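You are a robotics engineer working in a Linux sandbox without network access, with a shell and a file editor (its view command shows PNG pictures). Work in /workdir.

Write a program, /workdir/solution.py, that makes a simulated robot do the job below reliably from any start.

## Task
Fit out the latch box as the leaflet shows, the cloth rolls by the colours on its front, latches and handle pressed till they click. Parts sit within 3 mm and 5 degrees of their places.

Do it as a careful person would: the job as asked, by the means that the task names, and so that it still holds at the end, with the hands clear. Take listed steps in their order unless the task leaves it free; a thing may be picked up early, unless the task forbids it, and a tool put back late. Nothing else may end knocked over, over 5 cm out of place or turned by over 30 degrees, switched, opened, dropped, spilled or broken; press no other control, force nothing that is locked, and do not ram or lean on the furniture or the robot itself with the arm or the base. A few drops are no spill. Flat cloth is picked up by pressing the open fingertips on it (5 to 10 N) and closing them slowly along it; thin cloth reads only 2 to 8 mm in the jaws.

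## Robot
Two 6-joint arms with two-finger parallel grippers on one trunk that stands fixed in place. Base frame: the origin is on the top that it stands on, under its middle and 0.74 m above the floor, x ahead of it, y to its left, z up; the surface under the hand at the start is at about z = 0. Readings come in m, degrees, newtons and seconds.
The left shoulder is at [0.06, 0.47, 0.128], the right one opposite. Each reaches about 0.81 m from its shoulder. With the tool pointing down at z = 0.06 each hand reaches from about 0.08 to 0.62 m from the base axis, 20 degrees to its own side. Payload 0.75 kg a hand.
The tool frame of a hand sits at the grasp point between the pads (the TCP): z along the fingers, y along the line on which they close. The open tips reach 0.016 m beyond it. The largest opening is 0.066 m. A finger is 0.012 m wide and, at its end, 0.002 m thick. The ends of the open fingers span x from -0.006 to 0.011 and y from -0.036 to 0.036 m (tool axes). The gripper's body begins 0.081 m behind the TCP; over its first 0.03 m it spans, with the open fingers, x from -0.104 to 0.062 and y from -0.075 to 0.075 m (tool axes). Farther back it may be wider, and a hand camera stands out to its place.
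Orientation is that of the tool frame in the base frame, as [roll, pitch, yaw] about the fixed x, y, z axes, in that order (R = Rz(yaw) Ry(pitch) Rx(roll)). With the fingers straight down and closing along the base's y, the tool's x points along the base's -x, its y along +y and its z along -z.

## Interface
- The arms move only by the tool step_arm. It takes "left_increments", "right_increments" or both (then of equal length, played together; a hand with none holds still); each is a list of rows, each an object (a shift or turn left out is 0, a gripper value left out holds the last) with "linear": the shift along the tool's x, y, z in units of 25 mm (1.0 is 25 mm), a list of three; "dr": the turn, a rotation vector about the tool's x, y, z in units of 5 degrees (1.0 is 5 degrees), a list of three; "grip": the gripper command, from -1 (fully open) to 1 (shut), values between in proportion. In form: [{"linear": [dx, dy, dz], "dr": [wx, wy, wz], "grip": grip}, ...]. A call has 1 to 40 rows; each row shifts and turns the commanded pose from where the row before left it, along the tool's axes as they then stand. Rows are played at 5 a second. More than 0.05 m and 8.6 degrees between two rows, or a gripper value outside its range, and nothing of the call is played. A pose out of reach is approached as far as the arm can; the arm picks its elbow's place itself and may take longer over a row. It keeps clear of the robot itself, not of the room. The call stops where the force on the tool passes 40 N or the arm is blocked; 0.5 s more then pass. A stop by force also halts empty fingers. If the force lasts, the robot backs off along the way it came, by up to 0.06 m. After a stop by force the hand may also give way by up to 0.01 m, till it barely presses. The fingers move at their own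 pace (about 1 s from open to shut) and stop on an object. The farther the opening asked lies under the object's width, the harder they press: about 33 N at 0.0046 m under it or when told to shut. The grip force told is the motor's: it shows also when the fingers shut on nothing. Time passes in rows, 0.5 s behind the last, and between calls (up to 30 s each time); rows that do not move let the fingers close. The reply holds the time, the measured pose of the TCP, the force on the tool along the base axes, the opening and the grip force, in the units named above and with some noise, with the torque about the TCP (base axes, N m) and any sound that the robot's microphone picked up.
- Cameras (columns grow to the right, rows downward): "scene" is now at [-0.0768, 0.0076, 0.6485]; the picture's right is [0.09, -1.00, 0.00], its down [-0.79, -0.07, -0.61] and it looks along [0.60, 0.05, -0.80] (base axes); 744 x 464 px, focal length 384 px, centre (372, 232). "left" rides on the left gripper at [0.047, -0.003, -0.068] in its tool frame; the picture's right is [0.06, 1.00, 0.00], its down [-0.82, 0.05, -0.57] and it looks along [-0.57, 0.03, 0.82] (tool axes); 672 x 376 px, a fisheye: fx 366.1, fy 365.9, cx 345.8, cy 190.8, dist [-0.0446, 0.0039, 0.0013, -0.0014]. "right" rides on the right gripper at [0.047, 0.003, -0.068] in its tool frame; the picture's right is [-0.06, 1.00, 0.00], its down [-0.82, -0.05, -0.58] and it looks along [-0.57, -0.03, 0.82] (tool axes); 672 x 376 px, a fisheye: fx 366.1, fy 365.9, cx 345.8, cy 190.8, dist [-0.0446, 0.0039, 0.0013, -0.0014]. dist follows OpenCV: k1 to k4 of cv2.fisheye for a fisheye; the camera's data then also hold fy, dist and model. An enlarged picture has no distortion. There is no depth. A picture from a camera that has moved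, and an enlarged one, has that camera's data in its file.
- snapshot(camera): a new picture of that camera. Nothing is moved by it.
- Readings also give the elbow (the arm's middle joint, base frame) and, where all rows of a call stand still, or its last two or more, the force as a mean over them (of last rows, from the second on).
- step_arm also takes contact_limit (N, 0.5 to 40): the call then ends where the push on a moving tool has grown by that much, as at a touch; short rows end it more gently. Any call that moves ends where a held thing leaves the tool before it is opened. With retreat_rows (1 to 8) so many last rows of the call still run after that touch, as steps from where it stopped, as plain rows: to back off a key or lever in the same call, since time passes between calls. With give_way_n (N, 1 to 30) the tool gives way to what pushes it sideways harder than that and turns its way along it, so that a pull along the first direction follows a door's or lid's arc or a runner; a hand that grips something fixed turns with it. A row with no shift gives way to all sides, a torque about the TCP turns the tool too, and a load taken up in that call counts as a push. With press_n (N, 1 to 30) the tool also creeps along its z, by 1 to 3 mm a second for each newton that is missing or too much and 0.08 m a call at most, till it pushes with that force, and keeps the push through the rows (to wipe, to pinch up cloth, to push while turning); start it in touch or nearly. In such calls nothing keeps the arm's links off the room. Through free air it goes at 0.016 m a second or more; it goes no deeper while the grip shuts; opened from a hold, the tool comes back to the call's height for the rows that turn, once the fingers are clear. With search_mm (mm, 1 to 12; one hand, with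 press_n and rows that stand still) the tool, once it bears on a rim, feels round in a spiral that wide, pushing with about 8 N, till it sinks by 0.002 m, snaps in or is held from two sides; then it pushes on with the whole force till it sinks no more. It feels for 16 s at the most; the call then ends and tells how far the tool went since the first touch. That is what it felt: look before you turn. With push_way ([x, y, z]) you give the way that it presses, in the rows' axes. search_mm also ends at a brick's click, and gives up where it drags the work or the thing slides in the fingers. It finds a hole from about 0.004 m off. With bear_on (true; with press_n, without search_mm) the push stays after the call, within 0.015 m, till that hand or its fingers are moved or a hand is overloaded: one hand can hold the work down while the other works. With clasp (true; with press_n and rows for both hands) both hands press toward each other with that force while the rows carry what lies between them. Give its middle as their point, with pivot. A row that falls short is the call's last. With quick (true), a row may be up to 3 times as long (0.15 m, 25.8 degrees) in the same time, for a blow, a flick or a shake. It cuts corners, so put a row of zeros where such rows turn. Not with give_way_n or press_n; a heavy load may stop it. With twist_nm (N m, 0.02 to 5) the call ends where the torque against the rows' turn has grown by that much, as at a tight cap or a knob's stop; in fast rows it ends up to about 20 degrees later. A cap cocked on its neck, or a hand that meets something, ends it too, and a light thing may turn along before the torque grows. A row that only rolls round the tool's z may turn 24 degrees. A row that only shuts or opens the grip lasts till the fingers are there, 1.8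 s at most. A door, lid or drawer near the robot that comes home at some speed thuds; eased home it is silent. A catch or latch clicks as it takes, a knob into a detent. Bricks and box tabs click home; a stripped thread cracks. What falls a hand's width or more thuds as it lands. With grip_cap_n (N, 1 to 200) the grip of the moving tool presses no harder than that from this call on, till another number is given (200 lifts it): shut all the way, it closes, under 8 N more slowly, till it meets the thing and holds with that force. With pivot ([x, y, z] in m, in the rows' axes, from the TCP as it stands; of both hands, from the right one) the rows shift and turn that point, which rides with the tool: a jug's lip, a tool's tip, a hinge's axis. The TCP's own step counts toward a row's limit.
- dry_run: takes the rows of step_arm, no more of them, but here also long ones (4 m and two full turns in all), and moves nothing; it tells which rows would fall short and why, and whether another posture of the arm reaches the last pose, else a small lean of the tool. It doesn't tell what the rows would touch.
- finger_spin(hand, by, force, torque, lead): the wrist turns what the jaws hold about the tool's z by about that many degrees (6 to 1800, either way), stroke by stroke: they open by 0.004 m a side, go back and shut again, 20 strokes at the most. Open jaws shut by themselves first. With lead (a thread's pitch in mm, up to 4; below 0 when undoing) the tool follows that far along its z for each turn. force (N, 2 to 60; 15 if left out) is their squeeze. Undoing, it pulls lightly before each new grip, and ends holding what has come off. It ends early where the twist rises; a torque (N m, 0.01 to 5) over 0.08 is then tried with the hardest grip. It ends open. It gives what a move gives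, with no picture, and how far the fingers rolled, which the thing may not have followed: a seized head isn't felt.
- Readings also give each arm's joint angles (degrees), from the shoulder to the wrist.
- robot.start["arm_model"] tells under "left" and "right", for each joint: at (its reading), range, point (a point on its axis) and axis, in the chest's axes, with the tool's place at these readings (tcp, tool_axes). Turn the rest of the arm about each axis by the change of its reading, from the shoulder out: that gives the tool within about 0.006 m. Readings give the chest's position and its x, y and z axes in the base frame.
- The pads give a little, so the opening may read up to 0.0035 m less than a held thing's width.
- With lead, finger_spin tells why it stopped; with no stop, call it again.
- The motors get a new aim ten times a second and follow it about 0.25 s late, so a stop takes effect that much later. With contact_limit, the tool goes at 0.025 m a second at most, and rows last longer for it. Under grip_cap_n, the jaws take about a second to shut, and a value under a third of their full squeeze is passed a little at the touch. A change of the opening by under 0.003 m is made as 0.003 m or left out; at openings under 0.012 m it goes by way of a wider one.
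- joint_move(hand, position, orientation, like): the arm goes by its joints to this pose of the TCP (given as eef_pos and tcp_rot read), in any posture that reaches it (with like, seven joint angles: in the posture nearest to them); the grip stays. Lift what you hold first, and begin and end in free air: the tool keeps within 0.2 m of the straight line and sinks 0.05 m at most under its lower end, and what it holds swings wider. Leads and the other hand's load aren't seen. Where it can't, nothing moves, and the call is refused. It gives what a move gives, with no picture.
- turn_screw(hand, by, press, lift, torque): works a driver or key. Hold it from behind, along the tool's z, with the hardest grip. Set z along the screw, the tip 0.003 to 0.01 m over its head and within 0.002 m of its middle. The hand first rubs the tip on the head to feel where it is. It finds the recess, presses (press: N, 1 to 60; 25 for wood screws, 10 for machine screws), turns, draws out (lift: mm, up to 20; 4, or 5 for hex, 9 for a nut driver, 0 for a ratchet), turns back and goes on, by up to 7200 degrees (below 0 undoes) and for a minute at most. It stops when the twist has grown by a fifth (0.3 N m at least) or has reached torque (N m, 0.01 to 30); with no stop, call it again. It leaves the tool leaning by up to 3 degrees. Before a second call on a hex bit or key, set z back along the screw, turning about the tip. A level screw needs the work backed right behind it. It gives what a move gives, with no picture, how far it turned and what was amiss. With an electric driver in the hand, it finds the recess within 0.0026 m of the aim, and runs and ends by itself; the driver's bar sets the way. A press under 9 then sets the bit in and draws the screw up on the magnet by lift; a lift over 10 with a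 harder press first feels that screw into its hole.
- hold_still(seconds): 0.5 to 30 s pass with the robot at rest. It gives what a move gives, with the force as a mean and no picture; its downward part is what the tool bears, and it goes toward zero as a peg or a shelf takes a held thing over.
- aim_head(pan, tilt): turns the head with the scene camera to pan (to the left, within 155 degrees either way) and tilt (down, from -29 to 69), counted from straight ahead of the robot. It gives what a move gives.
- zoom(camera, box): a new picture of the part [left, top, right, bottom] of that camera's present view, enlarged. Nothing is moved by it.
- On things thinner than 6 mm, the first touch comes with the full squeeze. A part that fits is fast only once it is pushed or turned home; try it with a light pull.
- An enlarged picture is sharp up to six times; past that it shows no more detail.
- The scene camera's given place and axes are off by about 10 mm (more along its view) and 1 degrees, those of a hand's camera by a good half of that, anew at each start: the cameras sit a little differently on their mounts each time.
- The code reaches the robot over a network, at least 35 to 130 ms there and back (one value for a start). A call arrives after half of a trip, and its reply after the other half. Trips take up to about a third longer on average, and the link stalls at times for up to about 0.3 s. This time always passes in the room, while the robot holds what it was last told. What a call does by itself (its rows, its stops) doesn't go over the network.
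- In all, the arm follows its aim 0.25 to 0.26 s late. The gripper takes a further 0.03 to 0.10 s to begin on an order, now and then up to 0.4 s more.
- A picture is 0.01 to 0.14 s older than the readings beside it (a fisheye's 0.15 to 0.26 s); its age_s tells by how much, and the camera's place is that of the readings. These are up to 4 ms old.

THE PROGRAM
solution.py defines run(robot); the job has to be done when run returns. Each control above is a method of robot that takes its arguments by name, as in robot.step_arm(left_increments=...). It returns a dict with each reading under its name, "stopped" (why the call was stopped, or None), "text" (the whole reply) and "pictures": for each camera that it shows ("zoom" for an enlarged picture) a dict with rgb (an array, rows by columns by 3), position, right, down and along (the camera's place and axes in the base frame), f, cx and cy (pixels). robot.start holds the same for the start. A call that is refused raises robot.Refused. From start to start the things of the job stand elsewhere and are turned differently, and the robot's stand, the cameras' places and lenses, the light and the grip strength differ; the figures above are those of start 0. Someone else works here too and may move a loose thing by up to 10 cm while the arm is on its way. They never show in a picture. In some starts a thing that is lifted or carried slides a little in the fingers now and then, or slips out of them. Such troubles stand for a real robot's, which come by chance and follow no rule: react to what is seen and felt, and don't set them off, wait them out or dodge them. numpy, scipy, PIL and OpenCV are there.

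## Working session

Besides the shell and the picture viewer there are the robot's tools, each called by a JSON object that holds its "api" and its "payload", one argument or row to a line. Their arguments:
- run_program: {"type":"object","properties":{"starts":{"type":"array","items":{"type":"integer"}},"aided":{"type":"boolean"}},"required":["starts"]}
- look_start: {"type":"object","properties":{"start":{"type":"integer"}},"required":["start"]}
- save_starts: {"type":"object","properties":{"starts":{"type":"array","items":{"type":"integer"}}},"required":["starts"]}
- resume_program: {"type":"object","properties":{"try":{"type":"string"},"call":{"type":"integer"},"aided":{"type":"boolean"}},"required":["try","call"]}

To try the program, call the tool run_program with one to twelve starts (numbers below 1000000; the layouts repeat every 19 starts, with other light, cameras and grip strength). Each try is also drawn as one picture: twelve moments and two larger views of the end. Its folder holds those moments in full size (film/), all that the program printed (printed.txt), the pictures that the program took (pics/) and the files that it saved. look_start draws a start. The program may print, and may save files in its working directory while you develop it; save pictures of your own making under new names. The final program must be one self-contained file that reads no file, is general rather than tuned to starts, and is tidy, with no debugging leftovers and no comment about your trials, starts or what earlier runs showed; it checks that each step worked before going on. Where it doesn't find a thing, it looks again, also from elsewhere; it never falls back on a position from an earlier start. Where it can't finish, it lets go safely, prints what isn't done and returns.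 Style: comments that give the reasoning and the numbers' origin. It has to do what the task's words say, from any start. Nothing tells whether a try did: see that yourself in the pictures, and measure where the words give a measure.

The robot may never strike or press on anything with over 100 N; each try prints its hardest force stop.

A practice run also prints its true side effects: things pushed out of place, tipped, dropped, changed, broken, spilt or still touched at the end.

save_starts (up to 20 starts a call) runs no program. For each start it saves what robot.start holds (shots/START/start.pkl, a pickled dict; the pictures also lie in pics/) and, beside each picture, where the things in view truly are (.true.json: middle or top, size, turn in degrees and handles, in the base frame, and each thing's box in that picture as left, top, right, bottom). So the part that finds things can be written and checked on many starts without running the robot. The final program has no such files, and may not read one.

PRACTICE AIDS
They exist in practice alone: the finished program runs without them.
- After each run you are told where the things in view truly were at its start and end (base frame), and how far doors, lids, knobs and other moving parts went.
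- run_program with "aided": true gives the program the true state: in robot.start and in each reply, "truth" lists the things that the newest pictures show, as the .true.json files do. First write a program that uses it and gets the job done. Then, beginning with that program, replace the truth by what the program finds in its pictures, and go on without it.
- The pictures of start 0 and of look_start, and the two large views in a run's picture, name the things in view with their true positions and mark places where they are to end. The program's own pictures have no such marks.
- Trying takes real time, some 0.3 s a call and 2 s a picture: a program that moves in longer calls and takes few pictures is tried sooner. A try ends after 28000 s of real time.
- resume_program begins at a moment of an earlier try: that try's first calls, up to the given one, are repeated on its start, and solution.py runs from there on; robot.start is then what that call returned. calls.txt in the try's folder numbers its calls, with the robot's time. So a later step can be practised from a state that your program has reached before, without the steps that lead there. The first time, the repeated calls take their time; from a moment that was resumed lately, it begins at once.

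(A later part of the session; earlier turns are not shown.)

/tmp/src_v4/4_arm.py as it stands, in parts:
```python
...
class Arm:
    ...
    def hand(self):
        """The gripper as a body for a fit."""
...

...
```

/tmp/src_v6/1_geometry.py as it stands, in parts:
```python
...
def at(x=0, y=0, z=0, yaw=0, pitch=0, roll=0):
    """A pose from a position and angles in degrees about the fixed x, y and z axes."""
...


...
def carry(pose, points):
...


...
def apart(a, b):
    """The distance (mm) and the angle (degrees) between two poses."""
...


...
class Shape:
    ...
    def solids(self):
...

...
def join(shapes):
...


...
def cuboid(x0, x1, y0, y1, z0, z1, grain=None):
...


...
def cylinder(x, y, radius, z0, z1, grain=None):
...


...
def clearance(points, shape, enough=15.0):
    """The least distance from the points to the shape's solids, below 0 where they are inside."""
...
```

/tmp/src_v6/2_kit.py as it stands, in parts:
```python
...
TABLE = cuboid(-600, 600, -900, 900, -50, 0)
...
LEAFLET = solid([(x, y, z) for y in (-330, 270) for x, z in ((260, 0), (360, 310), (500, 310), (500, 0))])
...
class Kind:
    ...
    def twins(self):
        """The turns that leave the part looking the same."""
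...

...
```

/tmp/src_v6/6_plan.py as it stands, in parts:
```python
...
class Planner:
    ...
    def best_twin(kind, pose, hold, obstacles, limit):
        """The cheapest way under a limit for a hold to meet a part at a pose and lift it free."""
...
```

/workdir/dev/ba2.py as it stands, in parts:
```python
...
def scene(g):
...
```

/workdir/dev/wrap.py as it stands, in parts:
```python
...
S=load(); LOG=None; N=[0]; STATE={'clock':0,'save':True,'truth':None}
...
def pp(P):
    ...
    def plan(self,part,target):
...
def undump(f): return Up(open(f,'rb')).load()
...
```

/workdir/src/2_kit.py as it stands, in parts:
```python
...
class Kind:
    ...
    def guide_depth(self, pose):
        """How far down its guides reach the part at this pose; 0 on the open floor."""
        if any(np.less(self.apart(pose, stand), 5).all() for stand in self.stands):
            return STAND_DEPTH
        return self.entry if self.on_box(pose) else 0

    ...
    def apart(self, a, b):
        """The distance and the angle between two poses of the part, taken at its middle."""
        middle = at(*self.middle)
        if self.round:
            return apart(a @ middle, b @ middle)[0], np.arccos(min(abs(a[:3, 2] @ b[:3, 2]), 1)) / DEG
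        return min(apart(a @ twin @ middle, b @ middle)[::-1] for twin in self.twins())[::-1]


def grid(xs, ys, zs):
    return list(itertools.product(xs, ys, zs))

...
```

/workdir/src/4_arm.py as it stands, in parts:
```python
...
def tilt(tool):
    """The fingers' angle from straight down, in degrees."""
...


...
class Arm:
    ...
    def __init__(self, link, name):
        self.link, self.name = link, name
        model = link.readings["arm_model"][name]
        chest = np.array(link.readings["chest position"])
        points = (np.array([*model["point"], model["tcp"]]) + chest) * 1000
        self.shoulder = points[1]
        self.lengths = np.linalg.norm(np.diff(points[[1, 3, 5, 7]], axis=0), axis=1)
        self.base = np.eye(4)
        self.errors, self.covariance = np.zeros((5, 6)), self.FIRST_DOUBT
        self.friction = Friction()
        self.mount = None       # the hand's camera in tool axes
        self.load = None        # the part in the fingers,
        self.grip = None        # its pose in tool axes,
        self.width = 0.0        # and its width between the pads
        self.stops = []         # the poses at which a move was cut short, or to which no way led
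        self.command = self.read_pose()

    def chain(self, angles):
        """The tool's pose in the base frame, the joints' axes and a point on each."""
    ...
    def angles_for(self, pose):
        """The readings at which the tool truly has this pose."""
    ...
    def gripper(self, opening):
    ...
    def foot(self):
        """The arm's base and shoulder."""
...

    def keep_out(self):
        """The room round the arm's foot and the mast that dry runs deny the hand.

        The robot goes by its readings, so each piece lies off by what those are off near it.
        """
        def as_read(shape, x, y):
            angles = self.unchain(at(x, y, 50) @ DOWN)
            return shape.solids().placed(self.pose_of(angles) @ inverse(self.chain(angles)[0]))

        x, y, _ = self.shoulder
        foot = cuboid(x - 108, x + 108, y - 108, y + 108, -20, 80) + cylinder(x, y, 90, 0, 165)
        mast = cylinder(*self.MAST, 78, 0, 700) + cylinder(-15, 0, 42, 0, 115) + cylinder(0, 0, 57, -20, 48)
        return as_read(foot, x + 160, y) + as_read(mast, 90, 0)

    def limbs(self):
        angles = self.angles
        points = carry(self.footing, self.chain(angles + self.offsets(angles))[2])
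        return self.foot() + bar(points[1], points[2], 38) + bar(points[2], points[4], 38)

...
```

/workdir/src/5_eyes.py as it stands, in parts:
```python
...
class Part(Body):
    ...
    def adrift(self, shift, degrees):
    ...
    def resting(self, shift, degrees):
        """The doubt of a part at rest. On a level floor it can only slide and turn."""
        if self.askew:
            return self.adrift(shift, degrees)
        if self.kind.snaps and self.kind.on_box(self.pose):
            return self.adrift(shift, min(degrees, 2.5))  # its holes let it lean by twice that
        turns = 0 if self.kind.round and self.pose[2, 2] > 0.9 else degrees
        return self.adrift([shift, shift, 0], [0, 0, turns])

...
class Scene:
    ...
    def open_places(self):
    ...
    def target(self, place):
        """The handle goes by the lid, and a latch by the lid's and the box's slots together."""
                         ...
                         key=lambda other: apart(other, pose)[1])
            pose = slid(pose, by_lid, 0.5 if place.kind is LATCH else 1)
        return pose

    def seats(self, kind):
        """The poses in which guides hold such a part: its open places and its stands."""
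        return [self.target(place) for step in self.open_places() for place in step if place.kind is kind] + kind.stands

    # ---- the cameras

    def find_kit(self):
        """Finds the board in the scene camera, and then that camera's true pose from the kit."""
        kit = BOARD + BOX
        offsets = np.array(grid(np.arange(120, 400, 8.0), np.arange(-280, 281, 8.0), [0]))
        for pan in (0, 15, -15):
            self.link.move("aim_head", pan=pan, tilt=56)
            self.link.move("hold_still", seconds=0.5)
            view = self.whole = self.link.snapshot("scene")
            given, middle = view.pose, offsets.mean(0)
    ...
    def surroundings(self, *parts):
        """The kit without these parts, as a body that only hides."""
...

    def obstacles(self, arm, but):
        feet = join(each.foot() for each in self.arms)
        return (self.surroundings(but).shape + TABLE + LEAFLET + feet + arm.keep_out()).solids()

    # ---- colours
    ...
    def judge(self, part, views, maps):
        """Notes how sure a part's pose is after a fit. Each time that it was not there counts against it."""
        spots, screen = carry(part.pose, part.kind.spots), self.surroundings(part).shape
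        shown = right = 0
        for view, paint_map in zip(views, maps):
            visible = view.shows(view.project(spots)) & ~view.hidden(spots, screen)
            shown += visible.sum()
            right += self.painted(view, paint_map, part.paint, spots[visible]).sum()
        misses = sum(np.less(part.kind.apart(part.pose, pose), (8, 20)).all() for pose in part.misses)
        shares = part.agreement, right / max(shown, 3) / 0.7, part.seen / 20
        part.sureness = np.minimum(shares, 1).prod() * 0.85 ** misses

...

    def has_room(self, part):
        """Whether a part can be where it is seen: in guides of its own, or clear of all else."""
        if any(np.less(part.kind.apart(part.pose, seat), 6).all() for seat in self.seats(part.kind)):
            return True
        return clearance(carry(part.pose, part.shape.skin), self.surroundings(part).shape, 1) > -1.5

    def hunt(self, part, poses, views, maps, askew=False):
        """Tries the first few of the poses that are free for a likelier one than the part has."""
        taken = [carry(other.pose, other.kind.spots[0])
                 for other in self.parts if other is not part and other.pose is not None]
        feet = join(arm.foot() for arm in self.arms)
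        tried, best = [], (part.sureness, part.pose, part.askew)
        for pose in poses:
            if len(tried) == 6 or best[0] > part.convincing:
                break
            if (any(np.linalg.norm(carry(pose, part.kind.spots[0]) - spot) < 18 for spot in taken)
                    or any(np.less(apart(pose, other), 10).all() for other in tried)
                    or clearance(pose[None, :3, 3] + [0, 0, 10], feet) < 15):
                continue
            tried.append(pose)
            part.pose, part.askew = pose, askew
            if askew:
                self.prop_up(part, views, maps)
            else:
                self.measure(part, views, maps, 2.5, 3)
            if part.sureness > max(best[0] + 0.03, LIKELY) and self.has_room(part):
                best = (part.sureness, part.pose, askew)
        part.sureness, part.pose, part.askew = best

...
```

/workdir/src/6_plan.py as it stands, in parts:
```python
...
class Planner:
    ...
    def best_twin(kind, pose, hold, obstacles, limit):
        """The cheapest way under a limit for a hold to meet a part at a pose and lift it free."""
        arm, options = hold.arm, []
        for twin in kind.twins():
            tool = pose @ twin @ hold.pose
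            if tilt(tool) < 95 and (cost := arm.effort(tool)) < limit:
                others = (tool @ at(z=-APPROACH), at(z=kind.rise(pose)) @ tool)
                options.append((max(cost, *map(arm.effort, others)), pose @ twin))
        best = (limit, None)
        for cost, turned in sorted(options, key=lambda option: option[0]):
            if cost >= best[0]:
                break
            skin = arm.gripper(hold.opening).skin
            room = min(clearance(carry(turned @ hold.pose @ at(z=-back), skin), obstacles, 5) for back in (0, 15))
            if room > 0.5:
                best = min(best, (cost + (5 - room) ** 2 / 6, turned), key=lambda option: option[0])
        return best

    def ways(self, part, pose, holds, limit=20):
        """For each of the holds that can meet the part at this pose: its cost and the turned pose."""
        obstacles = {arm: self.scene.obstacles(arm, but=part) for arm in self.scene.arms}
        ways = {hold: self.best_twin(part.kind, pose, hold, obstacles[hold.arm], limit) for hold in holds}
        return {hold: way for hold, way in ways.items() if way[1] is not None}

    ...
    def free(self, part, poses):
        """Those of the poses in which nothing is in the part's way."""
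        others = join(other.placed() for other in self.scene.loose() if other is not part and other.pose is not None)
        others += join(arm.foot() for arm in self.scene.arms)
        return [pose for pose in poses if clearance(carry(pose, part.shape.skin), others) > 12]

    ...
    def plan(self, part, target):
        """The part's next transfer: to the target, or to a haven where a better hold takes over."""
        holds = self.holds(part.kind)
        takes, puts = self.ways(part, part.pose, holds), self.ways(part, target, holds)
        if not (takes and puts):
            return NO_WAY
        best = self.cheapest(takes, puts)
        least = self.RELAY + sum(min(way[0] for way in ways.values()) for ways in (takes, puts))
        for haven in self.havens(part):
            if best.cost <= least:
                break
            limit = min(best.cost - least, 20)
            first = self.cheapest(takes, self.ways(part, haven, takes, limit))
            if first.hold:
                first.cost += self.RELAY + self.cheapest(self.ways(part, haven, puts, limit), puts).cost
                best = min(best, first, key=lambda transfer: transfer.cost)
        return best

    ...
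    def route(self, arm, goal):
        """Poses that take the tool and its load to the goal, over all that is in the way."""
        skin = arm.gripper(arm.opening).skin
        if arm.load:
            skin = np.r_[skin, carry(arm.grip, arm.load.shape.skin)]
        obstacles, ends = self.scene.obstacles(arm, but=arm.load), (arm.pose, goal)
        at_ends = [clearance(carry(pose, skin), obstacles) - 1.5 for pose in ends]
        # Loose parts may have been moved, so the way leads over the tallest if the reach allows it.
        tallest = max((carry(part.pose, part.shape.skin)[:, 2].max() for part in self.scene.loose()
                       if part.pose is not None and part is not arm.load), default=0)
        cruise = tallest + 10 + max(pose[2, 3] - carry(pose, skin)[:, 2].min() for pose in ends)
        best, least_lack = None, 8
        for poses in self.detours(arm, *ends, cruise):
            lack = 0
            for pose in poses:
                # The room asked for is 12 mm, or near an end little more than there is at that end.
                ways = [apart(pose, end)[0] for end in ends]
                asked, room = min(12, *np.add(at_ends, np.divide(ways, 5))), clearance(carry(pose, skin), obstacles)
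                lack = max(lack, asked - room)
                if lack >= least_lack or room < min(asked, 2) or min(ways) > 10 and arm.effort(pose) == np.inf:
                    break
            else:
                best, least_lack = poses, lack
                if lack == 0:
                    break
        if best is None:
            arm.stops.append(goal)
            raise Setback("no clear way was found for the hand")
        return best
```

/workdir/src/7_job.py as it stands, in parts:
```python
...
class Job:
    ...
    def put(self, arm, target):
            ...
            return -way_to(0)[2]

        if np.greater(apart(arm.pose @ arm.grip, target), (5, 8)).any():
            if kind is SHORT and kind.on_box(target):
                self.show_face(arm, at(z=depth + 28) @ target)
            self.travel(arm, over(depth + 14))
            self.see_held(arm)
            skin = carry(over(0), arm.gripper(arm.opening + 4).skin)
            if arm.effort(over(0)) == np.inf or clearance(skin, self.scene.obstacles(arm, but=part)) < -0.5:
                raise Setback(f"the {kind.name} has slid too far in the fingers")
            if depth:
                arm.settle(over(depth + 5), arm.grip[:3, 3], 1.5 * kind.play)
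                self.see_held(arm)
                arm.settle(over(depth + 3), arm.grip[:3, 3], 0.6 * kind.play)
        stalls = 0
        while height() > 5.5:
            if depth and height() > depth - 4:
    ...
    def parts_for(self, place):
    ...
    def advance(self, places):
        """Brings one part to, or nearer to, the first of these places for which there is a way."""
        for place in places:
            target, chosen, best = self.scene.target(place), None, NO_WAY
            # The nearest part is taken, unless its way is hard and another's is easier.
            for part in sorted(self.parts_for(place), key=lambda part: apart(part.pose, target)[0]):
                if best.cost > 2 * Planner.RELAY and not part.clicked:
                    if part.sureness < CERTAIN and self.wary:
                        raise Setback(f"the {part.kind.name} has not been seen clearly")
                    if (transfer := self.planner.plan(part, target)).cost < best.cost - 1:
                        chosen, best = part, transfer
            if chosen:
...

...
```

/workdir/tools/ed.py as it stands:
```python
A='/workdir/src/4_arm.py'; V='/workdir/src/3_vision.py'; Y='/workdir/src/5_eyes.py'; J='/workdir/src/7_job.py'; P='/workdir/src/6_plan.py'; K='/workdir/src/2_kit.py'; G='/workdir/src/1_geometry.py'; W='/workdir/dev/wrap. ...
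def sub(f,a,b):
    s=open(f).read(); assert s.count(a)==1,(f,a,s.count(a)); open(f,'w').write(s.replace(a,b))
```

View /tmp/a.png

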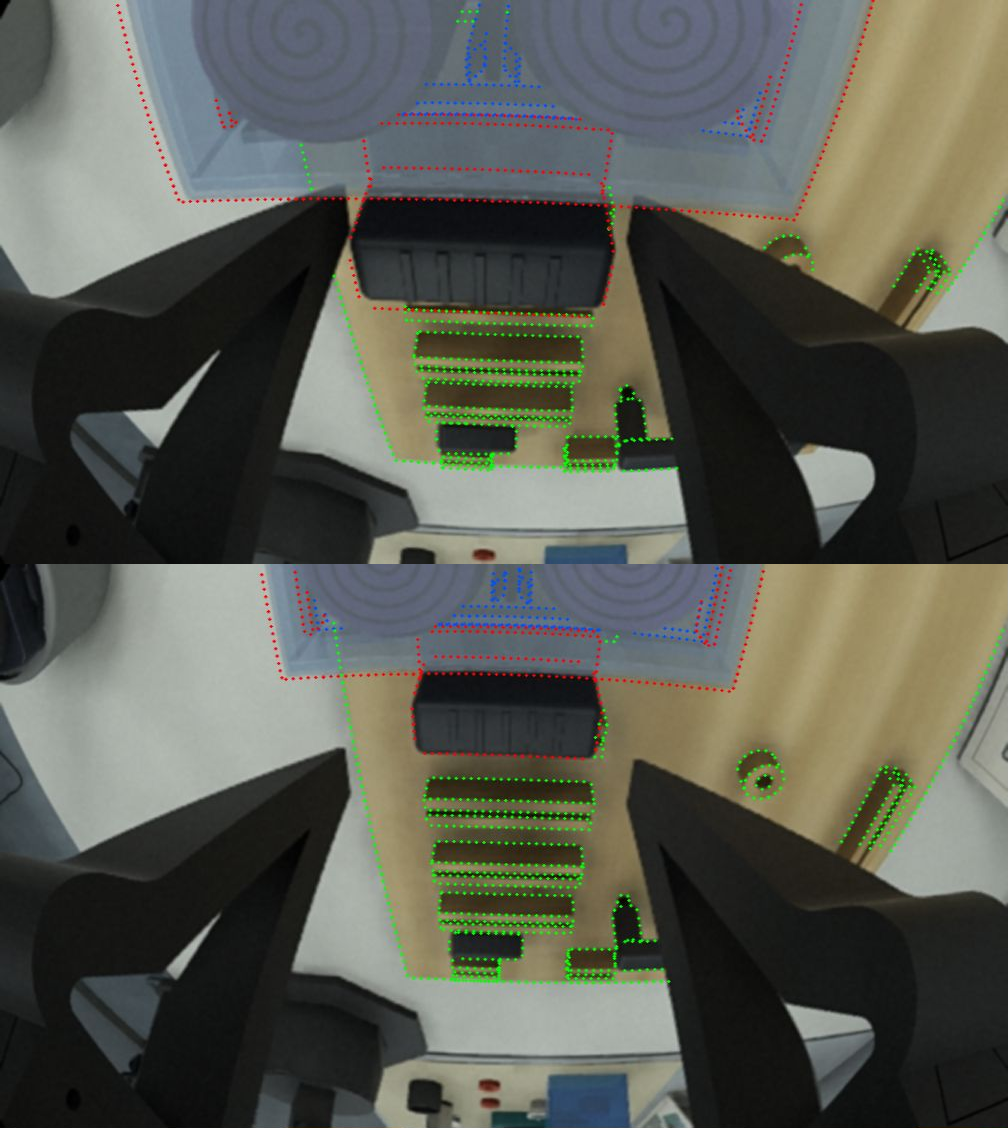

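```bash
cd /workdir; cat > /tmp/e2.py <<'E'
exec(open('/workdir/tools/ed.py').read())
s=open(A).read()
a=s.index('    def keep_out(self):'); b=s.index('    def limbs(self):')
s=s[:a]+'''    def leeway(self, pose, skin):
        """How far points of the tool at a pose stay out of the room that the robot denies them.

        The robot goes by the commands, which lead the readings by some 3 mm.
        """
        return clearance(carry(self.chain(self.angles_for(pose))[0], skin), self.denied, 18) - 3

'''+s[b:]
open(A,'w').write(s)
sub(A,'''        self.base = np.eye(4)
''','''        # The room round the arm's foot and the mast, as dry runs refuse it to the hand.
        x, y, _ = self.shoulder
        self.denied = join([cuboid(x - 108, x + 108, y - 108, y + 108, -20, 80), cylinder(x, y, 86, 0, 165),
                            cylinder(*self.MAST, 78, 0, 700), cylinder(-15, 0, 42, 0, 115),
                            cylinder(0, 0, 57, -20, 48)])
        self.base = np.eye(4)
''')
sub(Y,'''    def obstacles(self, arm, but):
        feet = join(each.foot() for each in self.arms)
        return (self.surroundings(but).shape + TABLE + LEAFLET + feet + arm.keep_out()).solids()
''','''    def feet(self):
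        return join(arm.foot() for arm in self.arms)

    def obstacles(self, but):
        return self.surroundings(but).shape + TABLE + LEAFLET + self.feet()
''')
sub(Y,'''        feet = join(arm.foot() for arm in self.arms)
        tried, best = [], (part.sureness, part.pose, part.askew)
''','''        feet, tried, best = self.feet(), [], (part.sureness, part.pose, part.askew)
''')
sub(Y,'''            return self.adrift(shift, min(degrees, 2.5))  # its holes let it lean by twice that
''','''            return self.adrift(min(shift, 1.2), min(degrees, 2.5))  # its holes leave it twice that
''')
sub(Y,'''    def has_room(self, part):
        """Whether a part can be where it is seen: in guides of its own, or clear of all else."""
        if any(np.less(part.kind.apart(part.pose, seat), 6).all() for seat in self.seats(part.kind)):
            return True
        return clearance(carry(part.pose, part.shape.skin), self.surroundings(part).shape, 1) > -1.5
''','''    def has_room(self, part):
        """Whether a part can be where it is seen: in guides of its own, or clear of all else."""
        skin = carry(part.pose, part.shape.skin)
        return self.seat_of(part) is not None or clearance(skin, self.surroundings(part).shape, 1) > -1.5
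''')
sub(Y,'''
    # ---- the cameras
''','''
    def seat_of(self, part):
        return next((seat for seat in self.seats(part.kind) if part.kind.near(part.pose, seat, 6, 6)), None)

    # ---- the cameras
''')
sub(K,'''        if any(np.less(self.apart(pose, stand), 5).all() for stand in self.stands):
''','''        if any(self.near(pose, stand, 5, 5) for stand in self.stands):
''')
sub(K,'''for twin in self.twins())[::-1]
''','''for twin in self.twins())[::-1]

    def near(self, a, b, distance, degrees):
        return np.less(self.apart(a, b), (distance, degrees)).all()
''')
sub(Y,'''sum(np.less(part.kind.apart(part.pose, pose), (8, 20)).all() for pose in part.misses)''','''sum(part.kind.near(part.pose, pose, 8, 20) for pose in part.misses)''')
sub(P,'''            skin = arm.gripper(hold.opening).skin
            room = min(clearance(carry(turned @ hold.pose @ at(z=-back), skin), obstacles, 5) for back in (0, 15))
''','''            skin, tool = arm.gripper(hold.opening).skin, turned @ hold.pose
            room = min(clearance(carry(tool @ at(z=-back), skin), obstacles, 5) for back in (0, 15))
            room = min(room, arm.leeway(tool, skin))
''')
sub(P,'''        obstacles = {arm: self.scene.obstacles(arm, but=part) for arm in self.scene.arms}
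        ways = {hold: self.best_twin(part.kind, pose, hold, obstacles[hold.arm], limit) for hold in holds}
''','''        obstacles = self.scene.obstacles(but=part)
        ways = {hold: self.best_twin(part.kind, pose, hold, obstacles, limit) for hold in holds}
''')
sub(P,'''        others += join(arm.foot() for arm in self.scene.arms)
''','''        others += self.scene.feet()
''')
sub(P,'''        takes, puts = self.ways(part, part.pose, holds), self.ways(part, target, holds)
''','''        # A part that leans in its holes yields to the fingers, so its seat is what counts.
        seat = self.scene.seat_of(part)
        source = seat if part.kind.snaps and seat is not None else part.pose
        takes, puts = self.ways(part, source, holds), self.ways(part, target, holds)
''')
sub(P,'''            if best.cost <= least:
                break
''','''            if best.cost <= least or part.kind.near(haven, source, 10, 10):
                continue
''')
sub(P,'''        obstacles, ends = self.scene.obstacles(arm, but=arm.load), (arm.pose, goal)
        at_ends = [clearance(carry(pose, skin), obstacles) - 1.5 for pose in ends]
''','''        obstacles, ends = self.scene.obstacles(but=arm.load), (arm.pose, goal)

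        def room_at(pose):
            return min(clearance(carry(pose, skin), obstacles), arm.leeway(pose, skin))

        at_ends = [room_at(pose) - 1.5 for pose in ends]
''')
sub(P,'''np.divide(ways, 5))), clearance(carry(pose, skin), obstacles)''','''np.divide(ways, 5))), room_at(pose)''')
sub(J,'''self.scene.obstacles(arm, but=part)''','''self.scene.obstacles(but=part)''')
E
python /tmp/e2.py; grep -n "obstacles(\|keep_out" src/*.py dev/wrap.py
cat > /tmp/t3.py <<'E'
import sys; sys.path.insert(0,'/workdir/dev')
from wrap import *
def fix(job):
    for arm in job.arms:
        x,y,_=arm.shoulder
        arm.denied=S.join([S.cuboid(x - 108, x + 108, y - 108, y + 108, -20, 80), S.cylinder(x, y, 86, 0, 165),S.cylinder(*arm.MAST, 78, 0, 700), S.cylinder(-15, 0, 42, 0, 115),S.cylinder(0, 0, 57, -20, 48)])
def show(T): return T.hold and (T.hold.arm.name,'w',T.hold.width,'cost %.1f'%T.cost,'via',pp(T.target),'tilt %.0f %.0f'%(S.tilt(T.source@T.hold.pose),S.tilt(T.target@T.hold.pose)),'leeway %.1f'%T.hold.arm.leeway(T.source@T.hold.pose,T.hold.arm.gripper(T.hold.opening).skin))
if __name__=='__main__':
  for f in ['023_start68/setback1274','023_start72/setback1321','023_start74/setback1347','023_start75/setback1542','025_start778820/setback1264']:
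    job,=undump('runs/'+f+'.pkl'); fix(job)
    for a in job.arms: a.stops=[]
    sc=job.scene; place=[p for st in sc.open_places() for p in st][0]
    for part in job.parts_for(place):
        t=time.process_time(); T=job.planner.plan(part,sc.target(place)); print(f,place.name,show(T),'%.1fs'%(time.process_time()-t))
E
python /tmp/t3.py
```

```text
src/5_eyes.py:156:    def obstacles(self, but):
src/6_plan.py:64:        obstacles = self.scene.obstacles(but=part)
src/6_plan.py:140:        obstacles, ends = self.scene.obstacles(but=arm.load), (arm.pose, goal)
src/7_job.py:175:            if arm.effort(over(0)) == np.inf or clearance(skin, self.scene.obstacles(but=part)) < -0.5:
023_start68/setback1274 the right latch ('right', 'w', 16, 'cost 6.4', 'via', '(60.0 -400.0 11.4 | 0.0 0.0 0.0)', 'tilt 12 12', 'leeway 15.0') 4.6s
023_start72/setback1321 the right latch ('right', 'w', 16, 'cost 6.1', 'via', '(60.0 -400.0 11.4 | 0.0 0.0 0.0)', 'tilt 0 0', 'leeway 15.0') 3.9s
023_start74/setback1347 the right latch ('right', 'w', 16, 'cost 6.0', 'via', '(60.0 -400.0 11.4 | 0.0 0.0 0.0)', 'tilt 0 0', 'leeway 15.0') 5.1s
023_start75/setback1542 the right latch ('right', 'w', 43.8, 'cost 1.5', 'via', '(0.9 -142.1 70.5 | 0.0 0.0 0.0)', 'tilt 12 12', 'leeway 3.9') 1.5s
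025_start778820/setback1264 the right latch ('right', 'w', 16, 'cost 6.1', 'via', '(60.0 -400.0 11.4 | 0.0 0.0 0.0)', 'tilt 0 0', 'leeway 4.5') 4.9s
```

```bash
cd /workdir; python - <<'E'
exec(open('/workdir/tools/ed.py').read())
sub(J,'''            # The nearest part is taken, unless its way is hard and another's is easier.''','''            # The nearest part is taken, unless its way is hard and another's is clearly easier.''')
sub(J,'''.cost < best.cost - 1:''','''.cost < best.cost - 3:''')
import random
random.seed(6)
out=[]
for lay in (4,12,7,7,10,6,14,11,18,5,0,13):
    n=random.randrange(1000,999000); n+= (lay-n)%19; out.append(n)
print(out)
E
cat solution.py
```

```text
[832888, 602711, 862892, 85488, 509609, 800248, 275343, 39626, 1481, 153658, 696027, 615974]
import sys; sys.path.insert(0,'/workdir/dev')
from wrap import *
def run(robot): full(robot)
```

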